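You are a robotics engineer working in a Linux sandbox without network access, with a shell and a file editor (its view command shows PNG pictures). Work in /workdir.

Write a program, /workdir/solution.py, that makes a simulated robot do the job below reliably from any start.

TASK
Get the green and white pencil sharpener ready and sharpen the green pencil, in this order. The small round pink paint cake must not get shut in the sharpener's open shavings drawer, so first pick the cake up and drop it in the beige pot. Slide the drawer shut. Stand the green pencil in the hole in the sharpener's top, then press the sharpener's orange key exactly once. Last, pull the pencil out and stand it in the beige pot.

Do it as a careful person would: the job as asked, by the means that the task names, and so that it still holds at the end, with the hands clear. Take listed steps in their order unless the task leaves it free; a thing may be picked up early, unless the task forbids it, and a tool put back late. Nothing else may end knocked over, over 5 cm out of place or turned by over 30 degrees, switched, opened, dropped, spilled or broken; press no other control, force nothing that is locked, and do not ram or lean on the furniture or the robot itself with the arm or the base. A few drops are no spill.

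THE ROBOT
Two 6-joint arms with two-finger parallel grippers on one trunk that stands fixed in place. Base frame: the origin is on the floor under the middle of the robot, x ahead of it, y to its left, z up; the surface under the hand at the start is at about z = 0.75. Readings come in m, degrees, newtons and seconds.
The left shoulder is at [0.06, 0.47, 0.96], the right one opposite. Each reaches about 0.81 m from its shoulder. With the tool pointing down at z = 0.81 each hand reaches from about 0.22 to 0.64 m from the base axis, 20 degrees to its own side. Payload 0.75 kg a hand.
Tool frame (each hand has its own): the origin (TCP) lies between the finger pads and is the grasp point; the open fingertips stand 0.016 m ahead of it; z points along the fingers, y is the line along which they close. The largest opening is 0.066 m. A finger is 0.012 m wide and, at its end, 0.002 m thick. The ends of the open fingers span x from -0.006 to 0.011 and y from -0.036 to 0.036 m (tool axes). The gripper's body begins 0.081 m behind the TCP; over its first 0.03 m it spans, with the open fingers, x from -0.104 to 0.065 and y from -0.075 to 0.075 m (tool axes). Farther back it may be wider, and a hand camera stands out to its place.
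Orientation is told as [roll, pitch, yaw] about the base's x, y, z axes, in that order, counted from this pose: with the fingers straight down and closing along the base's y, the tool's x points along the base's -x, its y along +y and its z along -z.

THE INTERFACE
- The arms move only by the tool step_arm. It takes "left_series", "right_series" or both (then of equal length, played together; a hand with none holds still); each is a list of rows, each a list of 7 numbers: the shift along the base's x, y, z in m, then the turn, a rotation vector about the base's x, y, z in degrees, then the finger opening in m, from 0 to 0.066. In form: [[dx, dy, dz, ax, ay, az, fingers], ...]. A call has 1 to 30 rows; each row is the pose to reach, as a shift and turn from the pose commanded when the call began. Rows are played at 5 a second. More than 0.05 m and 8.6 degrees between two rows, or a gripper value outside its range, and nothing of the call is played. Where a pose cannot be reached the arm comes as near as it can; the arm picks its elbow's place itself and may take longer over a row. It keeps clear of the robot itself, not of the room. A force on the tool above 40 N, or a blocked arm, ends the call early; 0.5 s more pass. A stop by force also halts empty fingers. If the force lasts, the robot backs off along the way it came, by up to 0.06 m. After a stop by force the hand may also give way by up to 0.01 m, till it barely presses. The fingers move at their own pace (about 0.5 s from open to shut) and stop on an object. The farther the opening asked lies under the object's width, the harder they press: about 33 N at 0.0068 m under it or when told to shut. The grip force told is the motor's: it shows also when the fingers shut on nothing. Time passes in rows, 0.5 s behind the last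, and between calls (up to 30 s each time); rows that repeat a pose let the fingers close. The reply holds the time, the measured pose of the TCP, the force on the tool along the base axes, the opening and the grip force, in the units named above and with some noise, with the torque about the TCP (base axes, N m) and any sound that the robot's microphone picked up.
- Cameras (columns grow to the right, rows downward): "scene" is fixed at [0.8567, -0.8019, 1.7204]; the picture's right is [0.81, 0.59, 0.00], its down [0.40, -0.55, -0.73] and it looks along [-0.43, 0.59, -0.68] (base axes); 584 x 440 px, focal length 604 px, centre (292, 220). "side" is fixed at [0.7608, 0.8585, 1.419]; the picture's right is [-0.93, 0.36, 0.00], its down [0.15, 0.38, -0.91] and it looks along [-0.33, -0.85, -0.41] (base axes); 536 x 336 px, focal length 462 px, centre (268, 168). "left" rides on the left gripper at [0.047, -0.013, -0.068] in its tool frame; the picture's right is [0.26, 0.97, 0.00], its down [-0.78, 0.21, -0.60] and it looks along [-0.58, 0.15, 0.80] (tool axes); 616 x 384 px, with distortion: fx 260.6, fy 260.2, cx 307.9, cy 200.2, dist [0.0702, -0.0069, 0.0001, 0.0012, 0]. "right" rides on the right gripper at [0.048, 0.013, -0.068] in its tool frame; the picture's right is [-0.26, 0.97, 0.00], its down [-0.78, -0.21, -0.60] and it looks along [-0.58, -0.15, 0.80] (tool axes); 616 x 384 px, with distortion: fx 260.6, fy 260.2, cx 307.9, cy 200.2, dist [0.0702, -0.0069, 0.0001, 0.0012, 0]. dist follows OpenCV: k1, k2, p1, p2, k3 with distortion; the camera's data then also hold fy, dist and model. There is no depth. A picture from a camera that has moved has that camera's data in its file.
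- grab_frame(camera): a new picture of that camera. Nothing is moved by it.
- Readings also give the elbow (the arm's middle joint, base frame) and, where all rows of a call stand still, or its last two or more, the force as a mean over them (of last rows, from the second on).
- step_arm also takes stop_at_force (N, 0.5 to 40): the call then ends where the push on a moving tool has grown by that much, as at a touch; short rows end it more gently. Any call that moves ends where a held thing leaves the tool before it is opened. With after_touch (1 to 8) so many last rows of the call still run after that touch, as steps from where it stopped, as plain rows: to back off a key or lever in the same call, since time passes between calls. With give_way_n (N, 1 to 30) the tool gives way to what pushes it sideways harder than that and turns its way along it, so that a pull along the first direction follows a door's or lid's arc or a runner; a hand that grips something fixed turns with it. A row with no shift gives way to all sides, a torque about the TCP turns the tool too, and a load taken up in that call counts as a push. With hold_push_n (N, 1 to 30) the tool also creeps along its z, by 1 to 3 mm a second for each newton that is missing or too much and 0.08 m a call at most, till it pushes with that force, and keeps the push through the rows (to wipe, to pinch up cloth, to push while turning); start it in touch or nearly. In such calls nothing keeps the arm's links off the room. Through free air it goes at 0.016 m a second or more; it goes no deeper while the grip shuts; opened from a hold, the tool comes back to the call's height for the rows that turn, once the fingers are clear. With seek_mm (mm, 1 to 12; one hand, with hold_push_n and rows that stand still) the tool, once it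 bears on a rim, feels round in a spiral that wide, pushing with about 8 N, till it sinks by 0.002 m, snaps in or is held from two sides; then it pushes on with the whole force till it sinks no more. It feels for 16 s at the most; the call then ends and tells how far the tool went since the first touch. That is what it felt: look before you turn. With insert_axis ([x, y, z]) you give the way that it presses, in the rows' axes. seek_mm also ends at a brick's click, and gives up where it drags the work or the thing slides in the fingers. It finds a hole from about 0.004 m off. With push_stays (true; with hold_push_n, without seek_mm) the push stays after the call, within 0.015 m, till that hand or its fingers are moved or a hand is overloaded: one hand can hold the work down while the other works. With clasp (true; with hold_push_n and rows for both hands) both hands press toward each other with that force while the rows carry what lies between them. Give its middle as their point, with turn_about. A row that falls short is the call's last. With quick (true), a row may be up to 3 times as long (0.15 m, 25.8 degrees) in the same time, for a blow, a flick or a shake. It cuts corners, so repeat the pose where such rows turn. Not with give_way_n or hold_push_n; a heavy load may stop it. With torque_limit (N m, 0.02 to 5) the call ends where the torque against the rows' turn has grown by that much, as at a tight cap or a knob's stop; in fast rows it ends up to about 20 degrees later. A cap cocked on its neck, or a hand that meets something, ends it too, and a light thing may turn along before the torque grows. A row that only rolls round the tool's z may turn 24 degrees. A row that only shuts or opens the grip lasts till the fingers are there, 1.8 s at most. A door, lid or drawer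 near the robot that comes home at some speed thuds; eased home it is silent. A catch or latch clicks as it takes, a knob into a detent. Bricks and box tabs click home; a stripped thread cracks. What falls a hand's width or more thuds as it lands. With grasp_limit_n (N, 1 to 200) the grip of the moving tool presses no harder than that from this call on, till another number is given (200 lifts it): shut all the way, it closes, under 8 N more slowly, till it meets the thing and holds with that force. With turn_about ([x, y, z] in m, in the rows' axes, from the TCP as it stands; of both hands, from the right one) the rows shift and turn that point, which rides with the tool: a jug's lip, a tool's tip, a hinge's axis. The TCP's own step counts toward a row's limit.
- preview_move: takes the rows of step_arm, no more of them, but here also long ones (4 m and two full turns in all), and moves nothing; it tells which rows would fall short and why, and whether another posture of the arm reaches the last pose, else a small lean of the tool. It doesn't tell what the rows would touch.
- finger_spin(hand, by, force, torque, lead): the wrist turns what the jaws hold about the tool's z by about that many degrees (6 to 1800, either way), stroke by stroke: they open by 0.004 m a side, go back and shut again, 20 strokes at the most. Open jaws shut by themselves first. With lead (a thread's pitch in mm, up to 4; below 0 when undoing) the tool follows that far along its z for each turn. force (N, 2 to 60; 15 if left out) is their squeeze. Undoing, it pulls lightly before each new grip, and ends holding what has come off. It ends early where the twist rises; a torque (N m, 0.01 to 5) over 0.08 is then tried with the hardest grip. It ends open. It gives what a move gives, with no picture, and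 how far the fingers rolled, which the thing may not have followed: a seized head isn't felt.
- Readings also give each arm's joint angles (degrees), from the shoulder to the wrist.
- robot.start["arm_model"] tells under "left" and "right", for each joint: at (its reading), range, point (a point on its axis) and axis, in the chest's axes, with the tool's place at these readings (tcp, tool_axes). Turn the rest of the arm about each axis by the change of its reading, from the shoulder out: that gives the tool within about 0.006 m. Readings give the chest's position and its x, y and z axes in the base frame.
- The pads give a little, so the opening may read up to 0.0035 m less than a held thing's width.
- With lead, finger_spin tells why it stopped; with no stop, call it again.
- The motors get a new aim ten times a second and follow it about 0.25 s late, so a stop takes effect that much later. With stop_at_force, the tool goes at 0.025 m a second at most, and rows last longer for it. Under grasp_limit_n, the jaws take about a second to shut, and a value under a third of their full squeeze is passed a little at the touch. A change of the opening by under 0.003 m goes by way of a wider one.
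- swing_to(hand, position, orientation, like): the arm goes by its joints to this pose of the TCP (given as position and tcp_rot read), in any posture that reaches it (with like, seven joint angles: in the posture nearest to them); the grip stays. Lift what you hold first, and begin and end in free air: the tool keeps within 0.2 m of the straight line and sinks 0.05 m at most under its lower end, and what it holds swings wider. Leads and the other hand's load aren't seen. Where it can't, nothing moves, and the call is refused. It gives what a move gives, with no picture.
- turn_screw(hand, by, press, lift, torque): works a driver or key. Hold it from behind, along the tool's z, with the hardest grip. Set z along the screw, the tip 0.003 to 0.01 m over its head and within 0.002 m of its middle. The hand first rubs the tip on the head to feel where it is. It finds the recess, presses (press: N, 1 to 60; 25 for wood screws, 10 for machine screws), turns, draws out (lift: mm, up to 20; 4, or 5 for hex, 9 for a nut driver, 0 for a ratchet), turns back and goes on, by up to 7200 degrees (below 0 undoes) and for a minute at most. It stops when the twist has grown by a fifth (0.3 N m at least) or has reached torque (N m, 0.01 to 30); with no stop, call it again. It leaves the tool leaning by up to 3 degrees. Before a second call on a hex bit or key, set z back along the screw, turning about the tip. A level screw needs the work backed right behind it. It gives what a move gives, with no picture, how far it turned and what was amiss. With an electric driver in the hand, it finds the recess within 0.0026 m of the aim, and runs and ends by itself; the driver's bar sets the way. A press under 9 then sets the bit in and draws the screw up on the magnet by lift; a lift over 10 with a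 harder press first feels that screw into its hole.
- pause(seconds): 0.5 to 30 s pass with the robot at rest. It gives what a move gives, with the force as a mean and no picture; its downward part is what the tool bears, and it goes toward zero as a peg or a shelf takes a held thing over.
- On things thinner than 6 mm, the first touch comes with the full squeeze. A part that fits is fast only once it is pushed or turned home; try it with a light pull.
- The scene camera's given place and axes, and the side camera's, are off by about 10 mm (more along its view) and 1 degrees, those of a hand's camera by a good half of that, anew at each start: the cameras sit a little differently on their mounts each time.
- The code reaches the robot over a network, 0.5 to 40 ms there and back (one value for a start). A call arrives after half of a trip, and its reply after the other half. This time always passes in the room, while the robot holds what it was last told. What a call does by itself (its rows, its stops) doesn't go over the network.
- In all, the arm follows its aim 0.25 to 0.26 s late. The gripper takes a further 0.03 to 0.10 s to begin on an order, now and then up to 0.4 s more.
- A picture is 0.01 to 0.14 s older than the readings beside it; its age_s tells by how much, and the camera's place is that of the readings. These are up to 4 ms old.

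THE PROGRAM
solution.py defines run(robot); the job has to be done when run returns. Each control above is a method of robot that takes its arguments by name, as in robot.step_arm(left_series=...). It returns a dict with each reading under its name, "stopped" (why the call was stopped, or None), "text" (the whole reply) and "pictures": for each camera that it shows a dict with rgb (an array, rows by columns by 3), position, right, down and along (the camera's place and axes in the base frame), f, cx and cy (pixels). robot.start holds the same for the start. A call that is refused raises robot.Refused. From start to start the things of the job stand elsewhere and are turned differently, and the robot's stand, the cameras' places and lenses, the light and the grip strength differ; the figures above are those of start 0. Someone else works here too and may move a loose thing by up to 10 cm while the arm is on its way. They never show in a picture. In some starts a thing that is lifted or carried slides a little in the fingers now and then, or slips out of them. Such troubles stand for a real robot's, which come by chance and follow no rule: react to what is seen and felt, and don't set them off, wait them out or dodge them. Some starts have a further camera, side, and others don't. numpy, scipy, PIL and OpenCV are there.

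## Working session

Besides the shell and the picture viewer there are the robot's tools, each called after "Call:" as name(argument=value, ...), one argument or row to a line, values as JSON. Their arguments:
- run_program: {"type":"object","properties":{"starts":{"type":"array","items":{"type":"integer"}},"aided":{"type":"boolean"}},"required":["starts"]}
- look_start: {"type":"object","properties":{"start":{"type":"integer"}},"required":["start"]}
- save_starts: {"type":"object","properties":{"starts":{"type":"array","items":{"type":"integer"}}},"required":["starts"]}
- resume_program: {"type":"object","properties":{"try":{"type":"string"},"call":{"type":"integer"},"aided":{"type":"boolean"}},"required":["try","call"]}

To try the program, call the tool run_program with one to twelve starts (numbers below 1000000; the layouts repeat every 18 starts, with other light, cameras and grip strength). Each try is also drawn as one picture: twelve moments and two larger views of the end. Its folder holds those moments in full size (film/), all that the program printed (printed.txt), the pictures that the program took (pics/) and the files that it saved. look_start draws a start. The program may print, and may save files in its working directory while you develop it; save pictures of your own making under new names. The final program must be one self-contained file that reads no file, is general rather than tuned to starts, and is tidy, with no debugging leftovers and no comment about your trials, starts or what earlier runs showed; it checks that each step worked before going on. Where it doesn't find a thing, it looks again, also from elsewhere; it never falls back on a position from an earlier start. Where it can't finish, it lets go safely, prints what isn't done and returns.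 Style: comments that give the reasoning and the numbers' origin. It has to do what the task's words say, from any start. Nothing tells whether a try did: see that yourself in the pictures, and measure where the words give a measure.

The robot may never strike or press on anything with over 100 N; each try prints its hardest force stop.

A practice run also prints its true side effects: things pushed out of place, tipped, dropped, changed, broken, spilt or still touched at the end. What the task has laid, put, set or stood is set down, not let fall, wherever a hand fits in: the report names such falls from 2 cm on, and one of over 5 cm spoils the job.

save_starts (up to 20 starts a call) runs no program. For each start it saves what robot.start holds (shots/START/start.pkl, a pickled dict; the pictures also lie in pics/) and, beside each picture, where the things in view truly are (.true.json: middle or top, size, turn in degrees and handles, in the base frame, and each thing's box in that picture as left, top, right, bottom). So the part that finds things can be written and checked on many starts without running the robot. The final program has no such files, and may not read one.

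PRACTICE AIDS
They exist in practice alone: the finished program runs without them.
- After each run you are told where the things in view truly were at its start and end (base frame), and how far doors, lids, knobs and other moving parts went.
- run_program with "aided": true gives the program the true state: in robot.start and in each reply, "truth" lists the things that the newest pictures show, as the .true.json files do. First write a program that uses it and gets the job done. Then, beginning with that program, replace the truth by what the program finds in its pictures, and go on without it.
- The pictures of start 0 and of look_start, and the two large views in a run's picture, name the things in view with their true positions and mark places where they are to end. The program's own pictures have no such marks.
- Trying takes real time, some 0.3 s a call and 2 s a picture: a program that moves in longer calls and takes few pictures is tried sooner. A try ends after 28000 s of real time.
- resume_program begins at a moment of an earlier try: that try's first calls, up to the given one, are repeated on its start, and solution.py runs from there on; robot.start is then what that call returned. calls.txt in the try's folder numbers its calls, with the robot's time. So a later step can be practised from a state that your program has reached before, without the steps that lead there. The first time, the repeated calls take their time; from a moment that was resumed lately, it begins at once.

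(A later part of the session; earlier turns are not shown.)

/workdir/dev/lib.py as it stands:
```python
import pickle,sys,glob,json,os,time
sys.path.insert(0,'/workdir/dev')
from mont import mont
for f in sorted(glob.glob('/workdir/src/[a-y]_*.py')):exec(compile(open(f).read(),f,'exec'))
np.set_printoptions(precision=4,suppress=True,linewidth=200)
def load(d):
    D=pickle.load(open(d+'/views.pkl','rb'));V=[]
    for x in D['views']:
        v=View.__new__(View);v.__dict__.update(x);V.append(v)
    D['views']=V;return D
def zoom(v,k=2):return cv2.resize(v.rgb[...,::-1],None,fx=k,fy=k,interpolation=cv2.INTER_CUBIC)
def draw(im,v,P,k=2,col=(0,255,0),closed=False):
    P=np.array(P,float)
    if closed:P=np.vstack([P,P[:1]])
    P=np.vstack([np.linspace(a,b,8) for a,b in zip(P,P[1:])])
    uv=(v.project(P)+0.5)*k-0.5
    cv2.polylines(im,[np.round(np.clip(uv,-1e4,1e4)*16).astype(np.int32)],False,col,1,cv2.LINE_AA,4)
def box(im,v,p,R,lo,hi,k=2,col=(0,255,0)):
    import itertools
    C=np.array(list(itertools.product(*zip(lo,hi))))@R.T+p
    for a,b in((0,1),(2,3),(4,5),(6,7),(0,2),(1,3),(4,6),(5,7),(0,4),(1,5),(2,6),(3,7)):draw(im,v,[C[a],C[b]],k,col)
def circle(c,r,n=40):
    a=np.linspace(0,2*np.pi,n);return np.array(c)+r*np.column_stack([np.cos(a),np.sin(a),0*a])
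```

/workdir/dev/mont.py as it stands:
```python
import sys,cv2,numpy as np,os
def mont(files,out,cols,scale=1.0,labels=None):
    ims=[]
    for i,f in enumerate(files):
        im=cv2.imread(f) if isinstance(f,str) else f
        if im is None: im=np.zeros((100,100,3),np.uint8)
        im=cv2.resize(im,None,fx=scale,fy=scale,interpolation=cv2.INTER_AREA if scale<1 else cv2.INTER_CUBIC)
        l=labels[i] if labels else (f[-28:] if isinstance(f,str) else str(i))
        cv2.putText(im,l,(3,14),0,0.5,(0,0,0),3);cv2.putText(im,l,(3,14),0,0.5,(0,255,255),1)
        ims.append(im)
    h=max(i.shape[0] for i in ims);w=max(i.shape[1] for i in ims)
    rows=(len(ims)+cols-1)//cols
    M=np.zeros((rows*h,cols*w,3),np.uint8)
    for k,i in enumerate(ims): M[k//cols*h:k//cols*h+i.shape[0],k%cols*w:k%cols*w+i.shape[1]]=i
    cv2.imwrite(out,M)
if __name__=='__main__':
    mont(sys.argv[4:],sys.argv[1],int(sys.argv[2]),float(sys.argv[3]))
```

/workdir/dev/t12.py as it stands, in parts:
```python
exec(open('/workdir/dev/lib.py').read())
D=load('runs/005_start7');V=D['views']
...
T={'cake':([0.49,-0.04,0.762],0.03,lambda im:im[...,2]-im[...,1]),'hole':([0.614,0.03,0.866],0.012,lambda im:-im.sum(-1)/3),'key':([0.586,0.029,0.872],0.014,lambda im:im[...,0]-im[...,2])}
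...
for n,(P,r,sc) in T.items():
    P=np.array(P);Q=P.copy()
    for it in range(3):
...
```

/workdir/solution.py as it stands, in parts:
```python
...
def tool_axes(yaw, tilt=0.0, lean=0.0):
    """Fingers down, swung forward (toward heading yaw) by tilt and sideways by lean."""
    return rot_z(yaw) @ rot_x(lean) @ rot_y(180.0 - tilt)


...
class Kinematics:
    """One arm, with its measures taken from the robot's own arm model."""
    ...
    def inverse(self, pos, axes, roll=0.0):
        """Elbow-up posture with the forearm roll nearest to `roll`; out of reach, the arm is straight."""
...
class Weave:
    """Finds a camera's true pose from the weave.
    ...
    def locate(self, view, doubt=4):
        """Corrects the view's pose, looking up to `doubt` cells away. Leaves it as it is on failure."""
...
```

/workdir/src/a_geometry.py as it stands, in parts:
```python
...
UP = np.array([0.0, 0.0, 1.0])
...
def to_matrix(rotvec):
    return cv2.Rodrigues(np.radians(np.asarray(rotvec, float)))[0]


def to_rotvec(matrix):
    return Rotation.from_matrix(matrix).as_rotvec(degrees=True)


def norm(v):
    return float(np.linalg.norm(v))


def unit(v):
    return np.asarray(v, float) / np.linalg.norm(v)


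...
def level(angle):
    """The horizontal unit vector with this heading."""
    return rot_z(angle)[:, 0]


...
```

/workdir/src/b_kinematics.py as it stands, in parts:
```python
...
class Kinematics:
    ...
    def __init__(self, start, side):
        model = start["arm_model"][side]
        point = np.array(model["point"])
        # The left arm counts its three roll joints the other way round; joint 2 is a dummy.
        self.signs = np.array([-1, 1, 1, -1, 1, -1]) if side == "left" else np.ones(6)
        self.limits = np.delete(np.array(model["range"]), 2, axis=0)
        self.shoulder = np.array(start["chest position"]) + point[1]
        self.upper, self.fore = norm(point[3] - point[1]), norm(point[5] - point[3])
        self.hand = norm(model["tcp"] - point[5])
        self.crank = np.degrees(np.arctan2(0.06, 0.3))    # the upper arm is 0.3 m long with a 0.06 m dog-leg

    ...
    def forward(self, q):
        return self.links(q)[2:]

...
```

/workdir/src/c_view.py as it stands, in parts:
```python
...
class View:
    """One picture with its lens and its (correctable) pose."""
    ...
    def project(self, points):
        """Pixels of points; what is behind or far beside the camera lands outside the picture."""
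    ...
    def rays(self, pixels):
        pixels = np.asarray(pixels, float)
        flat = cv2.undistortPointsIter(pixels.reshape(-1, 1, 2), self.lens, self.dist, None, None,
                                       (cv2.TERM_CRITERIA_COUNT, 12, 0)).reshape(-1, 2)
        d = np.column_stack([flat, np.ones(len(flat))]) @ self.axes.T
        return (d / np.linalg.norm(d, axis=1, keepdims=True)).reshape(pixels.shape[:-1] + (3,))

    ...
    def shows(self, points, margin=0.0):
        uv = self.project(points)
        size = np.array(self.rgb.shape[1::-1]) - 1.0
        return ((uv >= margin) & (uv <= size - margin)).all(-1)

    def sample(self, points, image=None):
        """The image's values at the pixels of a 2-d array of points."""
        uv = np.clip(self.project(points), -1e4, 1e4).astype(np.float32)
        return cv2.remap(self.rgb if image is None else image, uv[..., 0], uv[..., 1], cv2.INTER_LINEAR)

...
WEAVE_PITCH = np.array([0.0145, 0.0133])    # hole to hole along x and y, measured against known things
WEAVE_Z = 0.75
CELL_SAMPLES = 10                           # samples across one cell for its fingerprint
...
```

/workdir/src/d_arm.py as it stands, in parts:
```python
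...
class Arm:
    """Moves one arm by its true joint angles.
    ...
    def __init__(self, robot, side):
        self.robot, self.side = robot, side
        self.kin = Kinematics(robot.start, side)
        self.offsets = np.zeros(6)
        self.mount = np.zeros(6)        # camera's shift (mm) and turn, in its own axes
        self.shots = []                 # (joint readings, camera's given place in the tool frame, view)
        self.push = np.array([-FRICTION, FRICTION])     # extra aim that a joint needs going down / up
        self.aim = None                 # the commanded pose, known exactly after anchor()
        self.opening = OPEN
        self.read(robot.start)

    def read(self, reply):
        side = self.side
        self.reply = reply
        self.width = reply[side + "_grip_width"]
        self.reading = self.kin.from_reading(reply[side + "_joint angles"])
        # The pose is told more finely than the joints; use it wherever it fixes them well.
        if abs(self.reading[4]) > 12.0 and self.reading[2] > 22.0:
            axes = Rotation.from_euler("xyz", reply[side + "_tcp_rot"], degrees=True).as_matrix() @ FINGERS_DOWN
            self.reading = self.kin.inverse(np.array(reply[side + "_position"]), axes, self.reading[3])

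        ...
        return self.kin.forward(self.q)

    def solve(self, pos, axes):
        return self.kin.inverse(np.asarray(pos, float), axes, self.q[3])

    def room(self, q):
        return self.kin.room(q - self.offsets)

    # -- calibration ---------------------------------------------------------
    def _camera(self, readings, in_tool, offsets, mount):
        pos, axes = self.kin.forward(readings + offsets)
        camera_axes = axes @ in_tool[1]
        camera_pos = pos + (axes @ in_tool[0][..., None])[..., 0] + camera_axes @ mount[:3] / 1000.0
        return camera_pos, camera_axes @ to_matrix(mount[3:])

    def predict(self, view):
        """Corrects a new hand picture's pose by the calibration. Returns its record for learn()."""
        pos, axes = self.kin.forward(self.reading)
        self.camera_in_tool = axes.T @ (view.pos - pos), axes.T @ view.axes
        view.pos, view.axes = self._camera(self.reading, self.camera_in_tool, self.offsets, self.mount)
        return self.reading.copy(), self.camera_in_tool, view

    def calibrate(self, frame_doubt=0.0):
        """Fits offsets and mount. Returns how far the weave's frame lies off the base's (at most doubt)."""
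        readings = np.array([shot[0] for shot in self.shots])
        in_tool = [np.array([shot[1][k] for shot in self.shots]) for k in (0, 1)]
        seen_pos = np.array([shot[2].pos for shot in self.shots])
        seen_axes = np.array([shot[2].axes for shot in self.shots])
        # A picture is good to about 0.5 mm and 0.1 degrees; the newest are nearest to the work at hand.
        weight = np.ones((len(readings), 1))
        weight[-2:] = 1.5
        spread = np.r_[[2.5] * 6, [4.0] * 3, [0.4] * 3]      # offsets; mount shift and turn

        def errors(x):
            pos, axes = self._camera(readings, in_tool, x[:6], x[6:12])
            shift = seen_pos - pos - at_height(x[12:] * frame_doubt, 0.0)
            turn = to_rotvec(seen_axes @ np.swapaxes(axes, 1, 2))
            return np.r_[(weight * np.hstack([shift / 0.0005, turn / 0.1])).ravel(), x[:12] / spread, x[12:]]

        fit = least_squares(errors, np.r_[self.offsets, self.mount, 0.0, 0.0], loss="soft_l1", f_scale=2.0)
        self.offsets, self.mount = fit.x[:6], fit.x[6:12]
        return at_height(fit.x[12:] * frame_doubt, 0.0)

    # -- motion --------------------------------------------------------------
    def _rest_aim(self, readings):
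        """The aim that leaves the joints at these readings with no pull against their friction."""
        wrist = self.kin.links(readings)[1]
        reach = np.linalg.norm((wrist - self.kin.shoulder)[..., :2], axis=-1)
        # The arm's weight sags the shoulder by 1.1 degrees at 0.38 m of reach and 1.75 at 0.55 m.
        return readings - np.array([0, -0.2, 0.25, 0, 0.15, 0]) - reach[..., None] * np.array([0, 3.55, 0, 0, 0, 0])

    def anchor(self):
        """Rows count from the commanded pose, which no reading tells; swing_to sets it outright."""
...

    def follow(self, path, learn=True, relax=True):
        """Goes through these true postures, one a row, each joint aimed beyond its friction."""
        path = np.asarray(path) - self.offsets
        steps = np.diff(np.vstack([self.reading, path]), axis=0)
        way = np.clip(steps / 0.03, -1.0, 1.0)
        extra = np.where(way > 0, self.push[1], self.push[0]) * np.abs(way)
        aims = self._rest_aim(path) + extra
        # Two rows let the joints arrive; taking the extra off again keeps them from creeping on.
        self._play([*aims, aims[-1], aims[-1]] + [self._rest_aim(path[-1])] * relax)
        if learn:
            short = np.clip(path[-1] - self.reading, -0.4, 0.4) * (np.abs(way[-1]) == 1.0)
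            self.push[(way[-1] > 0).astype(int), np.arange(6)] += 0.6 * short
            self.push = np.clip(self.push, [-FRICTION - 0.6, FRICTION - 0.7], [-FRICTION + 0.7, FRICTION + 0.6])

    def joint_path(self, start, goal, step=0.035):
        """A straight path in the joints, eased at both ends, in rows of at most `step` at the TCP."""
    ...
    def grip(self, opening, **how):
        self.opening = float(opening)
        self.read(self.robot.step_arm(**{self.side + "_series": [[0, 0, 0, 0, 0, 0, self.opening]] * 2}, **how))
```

View /workdir/dev/m1.png

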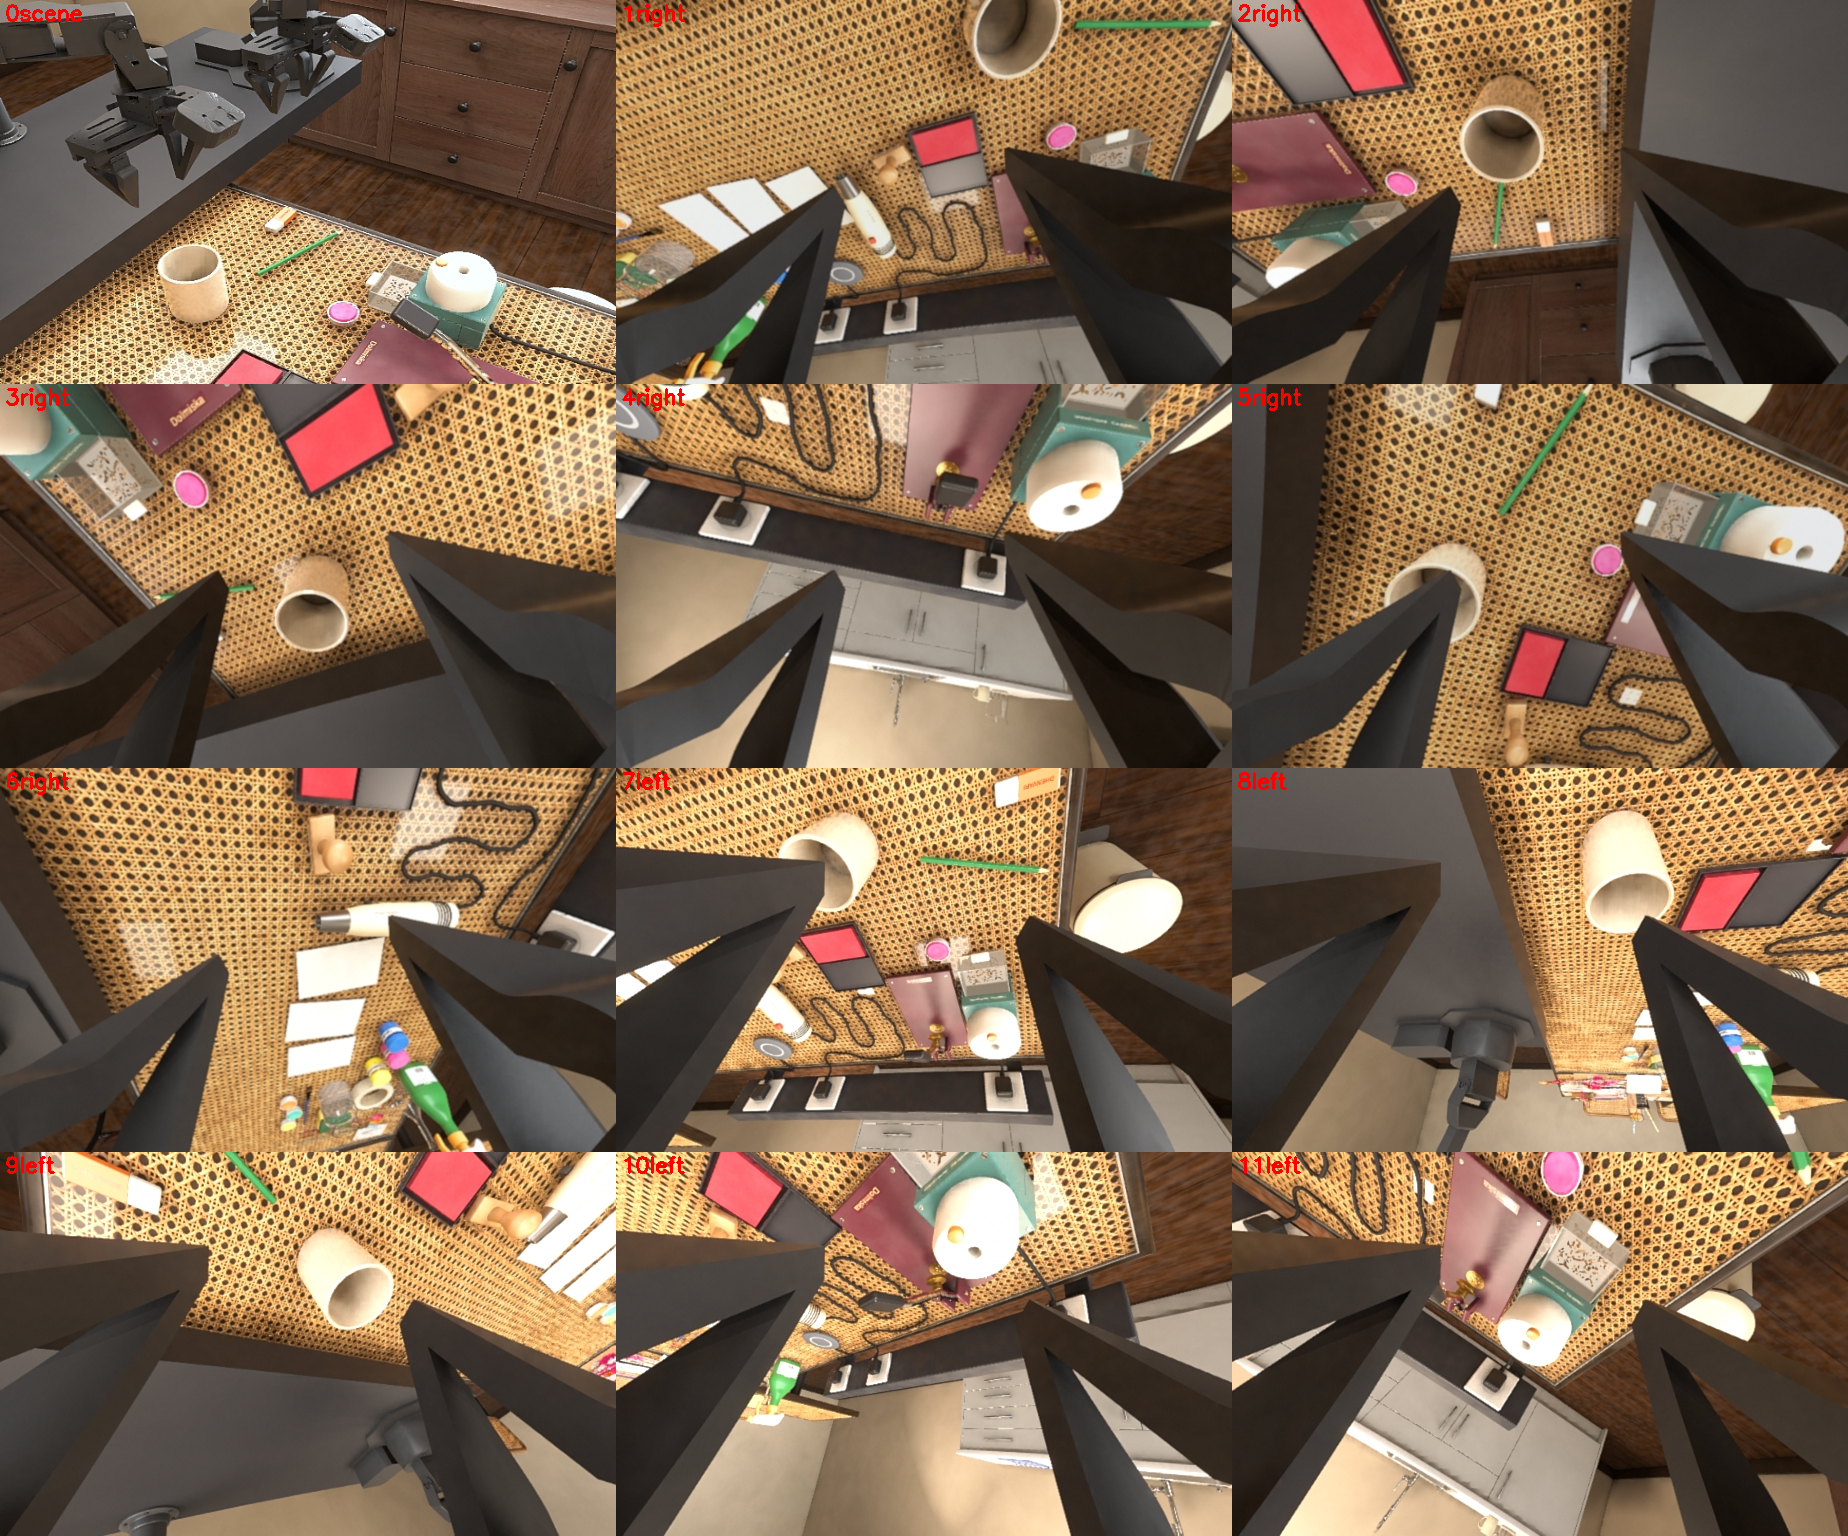

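```bash
cd /workdir; sed -i 's/P=np.array(P);Q=P.copy()/P=np.array(P);Q=P+[0.007,-0.004,0.006]/' dev/t12.py; cat >> dev/t12.py <<'E'
# pot rim and pencil by edge fits
def pencil(V):
    def score(v):
        im=v.rgb.astype(np.float32);return np.clip(im[...,1]-np.maximum(im[...,0],im[...,2]),0,None)
    c=np.array([0.372,0.052,0.7535])+[0.006,-0.004,0.006];d=level(71);n=level(161)
    obs=[]
    for i,v in enumerate(V):
        s=score(v);t=np.linspace(-0.07,0.06,14);u=np.linspace(-0.012,0.012,49)
        g=c+t[:,None,None]*d+u[None,:,None]*n
        S=v.sample(g,s);ok=v.shows(g).all(1)&(S.max(1)>25)
        for k in np.nonzero(ok)[0]:
            w=np.clip(S[k]-0.3*S[k].max(),0,None);obs.append((v.pos,v.rays(v.project((g[k]*w[:,None]).sum(0)/w.sum()))))
    O=np.array([o[0] for o in obs]);R=np.array([o[1] for o in obs])
    def err(x):
        p=c+x[0]*n+x[1]*UP;dd=unit(d+x[2]*n+x[3]*UP);m=np.cross(R,dd);m/=np.linalg.norm(m,axis=1,keepdims=True);return ((O-p)*m).sum(1)*1e3
    f=least_squares(err,np.zeros(4),loss='soft_l1',f_scale=0.3);print('pencil',(c+f.x[0]*n+f.x[1]*UP-[0.372,0.052,0.7535])@np.array([n,UP]).T*1e3,np.degrees(f.x[2:]),np.median(abs(f.fun)),len(O),'n',n)
pencil(V)
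E
python3 dev/t12.py
```

```text
cake [ 6.7922 -3.7131  5.7072] [0, 1, 2, 3, 5, 7, 12, 13, 14, 15, 16, 17, 18, 19, 20, 21, 22, 23, 24, 25] [0.2 0.1 0.2 0.3 0.1 0.1 0.1 0.2 0.2 0.2 0.1 0.2 0.1 0.2 0.2 0.2 0.2 0.2 0.2 0.2]
hole [ 6.4294 -3.1201  5.8117] [4, 5, 11, 22, 24, 26] [0.8 0.2 0.3 0.6 0.2 0.6]Traceback (most recent call last):
  File "/workdir/dev/t12.py", line 34, in <module>
    Q,e=tri(obs)
        ~~~^^^^^
  File "/workdir/dev/t12.py", line 8, in tri
    f=least_squares(err,np.linalg.solve(A,b),loss='soft_l1',f_scale=0.5)
                        ~~~~~~~~~~~~~~~^^^^^
    r = gufunc(a, b, signature=signature)
    raise LinAlgError("Singular matrix")
numpy.linalg.LinAlgError: Singular matrix
```

```bash
cd /workdir; sed -i "s/,'key':.*}$/}/" dev/t12.py; cat >> dev/t12.py <<'E'
# kinematic fit with plane height and scale free
class RB:pass
rb=RB();rb.start=D['start']
for free in ([0,1,2],[0,1,2,3]):
  arms={s:Arm(rb,s) for s in('left','right')};dat={}
  for s,a in arms.items():
    vs=[v for i,v in enumerate(V) if v.cam==s and not 13<i<22];rd=np.array([v.rd[s] for v in vs])
    js=sorted(glob.glob('runs/005_start7/pics/*_%s.json'%s));j=json.load(open(js[1]))
    pos,ax=a.kin.forward(vs[0].rd[s]);j=j.get('camera',j);v0=View(dict(j,rgb=np.zeros((2,2,3))))
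    dat[s]=(rd,(ax.T@(v0.pos-pos),ax.T@v0.axes),np.array([v.pos for v in vs]),np.array([v.axes for v in vs]))
  def err(x):
    g=np.zeros(4);g[free]=x[24:];r=[]
    for k,(s,a) in enumerate(arms.items()):
        rd,it,P,A=dat[s];p,ax=a._camera(rd,it,x[12*k:12*k+6],x[12*k+6:12*k+12])
        P=(P-[0.45,0,0.75])*(1+g[3]/100)+[0.45,0,0.75]-g[:3]/1e3
        r+=[((P-p)/0.0005).ravel(),(to_rotvec(A@np.swapaxes(ax,1,2))/0.1).ravel(),x[12*k:12*k+12]/np.r_[[2.5]*6,[4.]*3,[.4]*3]]
    return np.concatenate(r)
  f=least_squares(err,np.zeros(24+len(free)),loss='soft_l1',f_scale=2);print(f.cost,f.x[:12].round(2),f.x[12:24].round(2),f.x[24:],np.sqrt(np.diag(np.linalg.inv(f.jac.T@f.jac)))[24:],sep='\n')
print(np.sqrt(np.diag(np.linalg.inv(f.jac.T@f.jac))).round(2))
E
python3 dev/t12.py
```

```text
cake [ 6.7922 -3.7131  5.7072] [0, 1, 2, 3, 5, 7, 12, 13, 14, 15, 16, 17, 18, 19, 20, 21, 22, 23, 24, 25] [0.2 0.1 0.2 0.3 0.1 0.1 0.1 0.2 0.2 0.2 0.1 0.2 0.1 0.2 0.2 0.2 0.2 0.2 0.2 0.2]
hole [ 6.4294 -3.1201  5.8117] [4, 5, 11, 22, 24, 26] [0.8 0.2 0.3 0.6 0.2 0.6]
pencil [-7.8557  6.974 ] [-0.0458  0.0944] 0.10189152361328446 178 n [-0.9455  0.3256  0.    ]
63.17702375317727
[-0.12 -0.53  0.84 -1.63 -3.87  2.93 -0.84  6.47  8.45 -0.68  0.12  0.18]
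[ 0.73  0.65 -0.69 -3.47 -0.24  2.49  1.8  -4.68 -7.56  0.02 -0.25 -0.13]
[ 1.2716 -0.4438  5.8691]
[0.5787 0.5027 0.9467]
63.079218471455825
[-0.11 -0.52  0.85 -1.63 -3.87  2.95 -0.84  6.48  8.4  -0.68  0.12  0.18]
[ 0.72  0.65 -0.71 -3.46 -0.23  2.48  1.82 -4.77 -7.47  0.02 -0.25 -0.13]
[ 1.1521 -0.4782  6.0785  0.0586]
[0.643  0.5058 1.0589 0.133 ]
[0.07 0.14 0.19 0.06 0.12 0.42 0.41 0.67 0.63 0.05 0.25 0.33 0.07 0.1  0.2  0.05 0.17 0.42 0.46 0.47 0.57 0.04 0.25 0.33 0.64 0.51 1.06 0.13]
```

```bash
cd /workdir; sed -i 's/^WEAVE_Z = 0.75$/WEAVE_Z = 0.744                              # it lies under 6 mm of glass/' src/c_view.py; cat >> dev/t12.py <<'E'
ims=[]
for k,(s,a) in enumerate(arms.items()):
    rd,it,P,A=dat[s];print(s,it[0],[v.f for v in V if v.cam==s][0])
    v=[v for v in V if v.cam==s][2];im=zoom(v,3)
    for col,m in(((0,0,255),np.zeros(6)),((0,255,0),f.x[12*k+6:12*k+12])):
        v.pos=it[0]+it[1]@m[:3]/1e3;v.axes=it[1]@to_matrix(m[3:])
        for sg in(-1,1):box(im,v,np.zeros(3),np.eye(3),(-0.006,sg*0.033,0.0),(0.006,sg*0.036,0.016),3,col)
    ims.append(im[200:800,450:1450])
cv2.imwrite('dev/m1.png',np.vstack(ims))
E
python3 dev/t12.py | tail -2
```

```text
left [ 0.0473 -0.0126 -0.0684] 260.6
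right [ 0.0472  0.0131 -0.0674] 260.6
```

View /workdir/dev/m1.png

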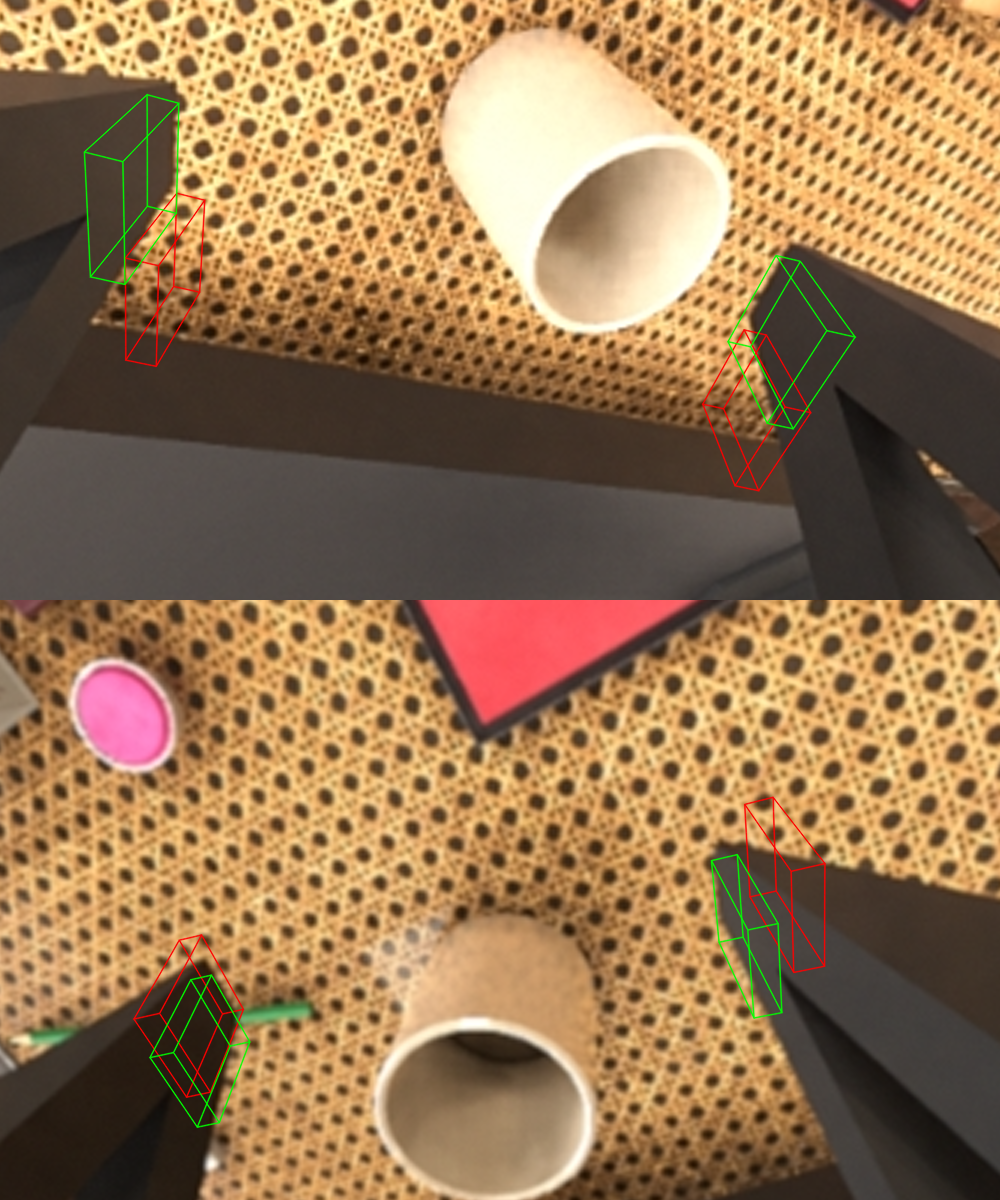

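```bash
cd /workdir; cat > dev/t13.py <<'E'
exec(open('/workdir/dev/lib.py').read())
D=load('runs/005_start7');V=D['views']
class RB:pass
rb=RB();rb.start=D['start'];print(rb.start['chest position'],rb.start['chest axes'])
for s in('left','right'):
    a=Arm(rb,s);print(a.kin.shoulder,a.kin.upper,a.kin.fore,a.kin.hand)
    vs=[v for i,v in enumerate(V) if v.cam==s and not 13<i<22];rd=np.array([v.rd[s] for v in vs])
    js=sorted(glob.glob('runs/005_start7/pics/*_%s.json'%s));j=json.load(open(js[1]))
    pos,ax=a.kin.forward(vs[0].rd[s]);j=j.get('camera',j);v0=View(dict(j,rgb=np.zeros((2,2,3))))
    it=(ax.T@(v0.pos-pos),ax.T@v0.axes);P=np.array([v.pos for v in vs])-[0.0066,-0.0035,0.0058];A=np.array([v.axes for v in vs])
    for name,n in(('none',0),('shift',3),('shift+tilt',5)):
      def err(x):
        g=np.zeros(5);g[:n]=x[12:]
        p,ax=a._camera(rd,it,x[:6],x[6:12]);T=to_matrix([g[3],g[4],0]);p=(p-a.kin.shoulder)@T.T+a.kin.shoulder+g[:3]/1e3;ax=T@ax
        return np.r_[((P-p)/0.0005).ravel(),(to_rotvec(A@np.swapaxes(ax,1,2))/0.1).ravel(),x[:12]/np.r_[[2.5]*6,[4.]*3,[.4]*3]]
      f=least_squares(err,np.zeros(12+n),loss='soft_l1',f_scale=2);print(s,name,round(f.cost,1),f.x.round(2),np.sqrt(np.diag(np.linalg.inv(f.jac.T@f.jac)))[12:].round(2))
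      if n==3:print(np.hstack([f.fun[:3*len(P)].reshape(-1,3)*0.5,f.fun[3*len(P):6*len(P)].reshape(-1,3)*0.1]).round(2))
E
python3 dev/t13.py; grep -i -A12 "truly\|true" runs/005_start7/printed.txt | head -20
```

```text
[-0.0001, -0.0, 0.9602] [[1.0, 0.0, 0.0], [0.0, 1.0, 0.0], [0.0, 0.0, 1.0]]
[0.0599 0.47   0.9602] 0.3058679617089701 0.29996013068406274 0.199714521254715
left none 87.0 [-0.4  -1.55  2.38 -1.58 -4.32  2.75 -0.54  6.31  8.28 -0.75  0.12  0.18] []
left shift 12.1 [  0.58   0.27  -0.03  -1.73  -3.72   3.58  -0.47   4.74  10.15  -0.63  -0.01   0.09 -12.85   2.6    4.3 ] [0.88 0.8  1.41]
[[ 0.26  0.02 -0.15  0.05 -0.06  0.01]
 [-0.17 -0.1   0.04  0.07 -0.11 -0.02]
 [ 0.02 -0.    0.31 -0.04 -0.02 -0.03]
 [ 0.36  0.33  0.18 -0.13  0.04 -0.12]
 [-0.01 -0.39 -0.54 -0.04  0.03  0.05]
 [-0.47  0.13  0.11 -0.05  0.05  0.02]]
left shift+tilt 10.5 [  0.61   0.52   0.05  -1.74  -3.76   3.63  -0.46   4.64  10.27  -0.59  -0.01   0.09 -12.92   2.35   4.41  -0.24  -0.2 ] [1.09 0.81 1.55 0.15 0.14]
[ 0.0599 -0.47    0.9602] 0.305845107856902 0.2999636811349001 0.19981113582580926
right none 37.2 [ 1.4   0.42 -0.17 -3.56 -0.48  3.17  1.45 -4.23 -8.46  0.02 -0.26 -0.12] []
right shift 17.1 [ 0.92  0.45 -0.35 -3.49 -0.36  2.69  1.64 -4.42 -8.19  0.01 -0.26 -0.12 -3.23  2.73 -0.39] [0.59 0.57 1.15]
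[[-0.33  0.63 -0.8  -0.09  0.    0.01]
 [-0.27  0.22  0.26 -0.23  0.07 -0.06]
 [-0.1   0.13 -0.19 -0.02  0.   -0.02]
 [ 0.19 -0.16 -0.07  0.04  0.01  0.03]
 [-0.   -0.73  0.18  0.06  0.1   0.03]
 [ 0.36  0.56  0.12  0.05 -0.01 -0.08]
 [ 0.01 -0.33  0.02 -0.01  0.02  0.03]
 [ 0.14 -0.25  0.17  0.02  0.03  0.06]
 [-0.03 -0.09  0.32 -0.03 -0.05  0.05]
 [ 0.   -0.1   0.32 -0.05 -0.04  0.01]
 [ 0.01  0.22 -0.26  0.03 -0.09 -0.04]
 [-0.01  0.18  0.17  0.07 -0.01  0.01]
 [ 0.03 -0.29 -0.42  0.03 -0.12  0.04]]
right shift+tilt 15.6 [ 0.97  0.43 -0.36 -3.28 -0.33  2.7   1.67 -4.41 -8.24  0.01 -0.25 -0.12 -2.37  1.99 -0.64 -0.15 -0.15] [0.78 0.72 1.16 0.24 0.23]
scene True 706 d [ 0.  0. 16.] [-0.35  0.92  0.38]
left 5.9 room 29 [-12. -21. 104.   0.  97. -12.] err [-1.7 -0.5  1.7] [-0.3  -0.63  0.19  0.12 -0.15 -0.08]
right 8.0 room 32 [48.  0. 86.  0. 94. 48.] err [ 0.8 -1.5  0.8] [-0.33 -0.49  0.44  0.12 -0.52 -0.32]
right True 837 d [-9.4 12.1  4.5] [-2.4  -2.71 -2.05]
right 13.3 room 48 [ 53.   0. 100.   5.  78. -45.] err [-0.3 -0.1  0. ] [ 0.14  0.05 -0.09 -0.2   0.2   0.24]
right True 505 d [-7.3 -2.   9.2] [-2.19 -3.02 -1.3 ]
right 17.5 room 50 [  40.   11.   88.   -3.   72. -125.] err [0.  1.6 0.1] [ 0.16  0.09 -0.12 -0.02 -0.14 -0.12]
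right True 668 d [ 1.3 -0.1 11.9] [-1.82 -2.42 -1.22]
right 24.1 room 37 [ 46.  30.  58. -22.  74.  22.] err [-0.6 -1.7  1.3] [-0.09 -0.29  0.21  0.07  0.17  0.03]
right True 339 d [-13.1   9.1   3.4] [-1.15 -2.89 -1.62]
right 29.1 room 48 [ 50.  22.  74.  15.  68. 100.] err [ 0.9  0.7 -1.8] [-0.07  0.31 -0.14  0.15 -0.09 -0.13]
right True 907 d [-6.  13.9  6.8] [-2.1  -1.56 -1.29]
right 32.7 room 60 [ 30. -11. 112.  -3.  66. 100.] err [-0.6  0.3  1.8] [ 0.17 -0.43  0.16 -0.15 -0.21  0.14]
right True 674 d [-0.7 13.6  8.3] [-2.16 -1.57 -1.14]
right 36.9 room 29 [ 12. -21. 104.   0.  97.  12.] err [-0.7  0.   2.6] [-0.12 -0.42 -0.15  0.19  0.02  0.1 ]
left 41.3 room 34 [-62.  24.  60.   0.  92. -35.] err [-0.8 -0.2  1. ] [-0.08  0.03 -0.24 -0.03  0.27 -0.22]
left True 562 d [ 0.5 -4.   3. ] [-3.8  -1.15 -3.12]
left 46.2 room 51 [-62.  19.  78. -12.  73.  50.] err [ 0.5 -0.  -0.6] [ 0.01 -0.01  0.13  0.1  -0.23  0.05]
left True 408 d [ -9.8 -14.5   5.2] [-4.7  -1.27 -1.84]
left 50.0 room 46 [-52.  24.  70. -10.  72. 115.] err [ 1.6  2.9 -1.1] [ 0.28 -0.05  0.22  0.15  0.2   0.22]
```

```bash
cd /workdir; python3 - <<'E'
import re
s=open('src/d_arm.py').read()
s=s.replace('''        self.kin = Kinematics(robot.start, side)
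''','''        self.told = Kinematics(robot.start, side)       # the arm as the readings have it
        self.kin = Kinematics(robot.start, side)        # the arm where it truly stands
''')
s=s.replace("self.reading = self.kin.from_reading","self.reading = self.told.from_reading").replace("self.reading = self.kin.inverse(","self.reading = self.told.inverse(")
a=s.index("    # -- calibration");b=s.index("    # -- motion")
s=s[:a]+'''    # -- calibration ---------------------------------------------------------
    def _camera(self, readings, in_tool, offsets, shift, mount):
        pos, axes = self.told.forward(readings + offsets)
        camera_axes = axes @ in_tool[1]
        camera_pos = pos + shift + (axes @ in_tool[0][..., None])[..., 0] + camera_axes @ mount[:3] / 1000.0
        return camera_pos, camera_axes @ to_matrix(mount[3:])

    def predict(self, view):
        """Corrects a new hand picture's pose by the calibration. Returns its record for calibrate()."""
        pos, axes = self.told.forward(self.reading)
        in_tool = axes.T @ (view.pos - pos), axes.T @ view.axes
        view.pos, view.axes = self._camera(self.reading, in_tool, self.offsets,
                                           self.kin.shoulder - self.told.shoulder, self.mount)
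        return self.reading.copy(), in_tool, view

    def calibrate(self):
        """Fits the joints' offsets, the shoulder's place and the camera's mount."""
        readings = np.array([shot[0] for shot in self.shots])
        in_tool = [np.array([shot[1][k] for shot in self.shots]) for k in (0, 1)]
        seen_pos = np.array([shot[2].pos for shot in self.shots])
        seen_axes = np.array([shot[2].axes for shot in self.shots])
        # A picture is good to about 0.5 mm and 0.1 degrees; the newest are nearest to the work at hand.
        weight = np.ones((len(readings), 1))
        weight[-2:] = 1.5
        spread = np.r_[[2.5] * 6, 15.0, 15.0, 4.0, [5.0] * 3, [0.4] * 3]      # what is to be expected of each

        def errors(x):
            pos, axes = self._camera(readings, in_tool, x[:6], x[6:9] / 1000.0, x[9:])
            turn = to_rotvec(seen_axes @ np.swapaxes(axes, 1, 2))
            return np.r_[(weight * np.hstack([(seen_pos - pos) / 0.0005, turn / 0.1])).ravel(), x / spread]

        start = np.r_[self.offsets, 1000.0 * (self.kin.shoulder - self.told.shoulder), self.mount]
        x = least_squares(errors, start, loss="soft_l1", f_scale=2.0).x
        self.offsets, self.kin.shoulder, self.mount = x[:6], self.told.shoulder + x[6:9] / 1000.0, x[9:]

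'''+s[b:]
a=s.index("    # -- motion");b=s.index("    def follow")
s=s[:a]+s[a:b].replace("self.kin.","self.told.")+s[b:]
open('src/d_arm.py','w').write(s)
E
cat > dev/exp2.py <<'E'

import pickle
np.set_printoptions(precision=4,suppress=True,linewidth=200)
SURVEY={'right':[(48,0,86,0,94,48),(53,0,100,5,78,-45),(40,11,88,-3,72,-125),(46,30,58,-22,74,22),(50,22,74,15,68,100),(30,-11,112,-3,66,100)],
        'left':[(-62,24,60,0,92,-35),(-62,19,78,-12,73,50),(-52,24,70,-10,72,115),(-38,29,60,-7,67,16),(-54,29,67,12,62,-75)]}
def run(robot):
    arms={s:Arm(robot,s) for s in('left','right')};W=Weave();views=[]
    def look(cam,doubt=5,tag=''):
        v=View(robot.grab_frame(camera=cam)['pictures'][cam]);v.cam=cam;v.tag=tag
        if cam in arms:rec=arms[cam].predict(v);v.it=rec[1]
        ok=W.locate(v,doubt)
        if ok and cam in arms:arms[cam].shots.append(rec)
        v.rd={s:a.reading.copy() for s,a in arms.items()};v.w={s:a.width for s,a in arms.items()}
        if not ok:print(len(views),cam,'not located')
        views.append(v);return v
    def go(a,p,R):
        q=a.solve(p,R)
        if a.room(q)<1:print('skip',a.side,p,q);return False
        a.follow(a.joint_path(a.q,q));return True
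    for a in arms.values():a.anchor()
    look('scene')
    for s,o in(('right','left'),('left','right')):
        a=arms[s];sg=1 if s=='right' else -1
        go(arms[o],np.array([0.3,0.42*sg,1.1]),tool_axes(0))
        for q in SURVEY[s]:
            go(a,*a.kin.forward(np.array(q,float)));look(s,tag='survey')
        a.calibrate()
        for p,ax in(((0.45,-0.05,0.98),(40,45,0)),((0.55,0.0,0.98),(45,50,0)),((0.58,-0.02,0.99),(45,30,35)),((0.45,0.0,0.98),(45,20,-40)),((0.35,-0.15,0.96),(100,40,0)),((0.35,-0.2,0.96),(0,45,0)),
                    ((0.4,-0.3,0.97),(-30,30,0)),((0.4,-0.3,0.97),(30,-20,0)),((0.35,-0.1,0.93),(30,0,0)),((0.4,-0.1,0.92),(120,0,20)),((0.4,-0.1,0.92),(-60,10,20)),((0.45,-0.15,1.1),(30,20,0))):
            if go(a,np.array(p)*[1,sg,1],tool_axes(ax[0]*sg,ax[1],ax[2]*sg)):look(s,tag='extra')
        for roll in(180,90,-90):
            q=a.solve(np.array([0.55,-0.03*sg,1.03]),tool_axes(40*sg,80));q[5]=roll*0.97;a.follow(a.joint_path(a.q,q));look(s,tag='level')
        a.calibrate();print(s,a.offsets.round(2),(a.kin.shoulder-a.told.shoulder)*1e3,a.mount.round(2))
        go(a,np.array([0.4,-0.1*sg,1.08]),tool_axes(0))
    L,R=arms['left'],arms['right']
    go(L,np.array([0.40,0.17,1.02]),tool_axes(-90,52))
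    for yaw,g in((0,0.066),(45,0.066),(90,0.066),(135,0.066),(180,0.066),(-90,0.066),(-45,0.066),(0,0.0),(45,0.0),(90,0.0),(-90,0.0)):
        go(R,np.array([0.42,-0.06,0.92]),tool_axes(yaw));R.grip(g);look('left',2,'grip');look('right',2,'own')
    pickle.dump(dict(views=[v.__dict__ for v in views],start={k:v for k,v in robot.start.items() if k!='pictures'}),open('views.pkl','wb'))
E
cat src/[a-d]_*.py dev/exp2.py > solution.py
```

```text
(no output)
```

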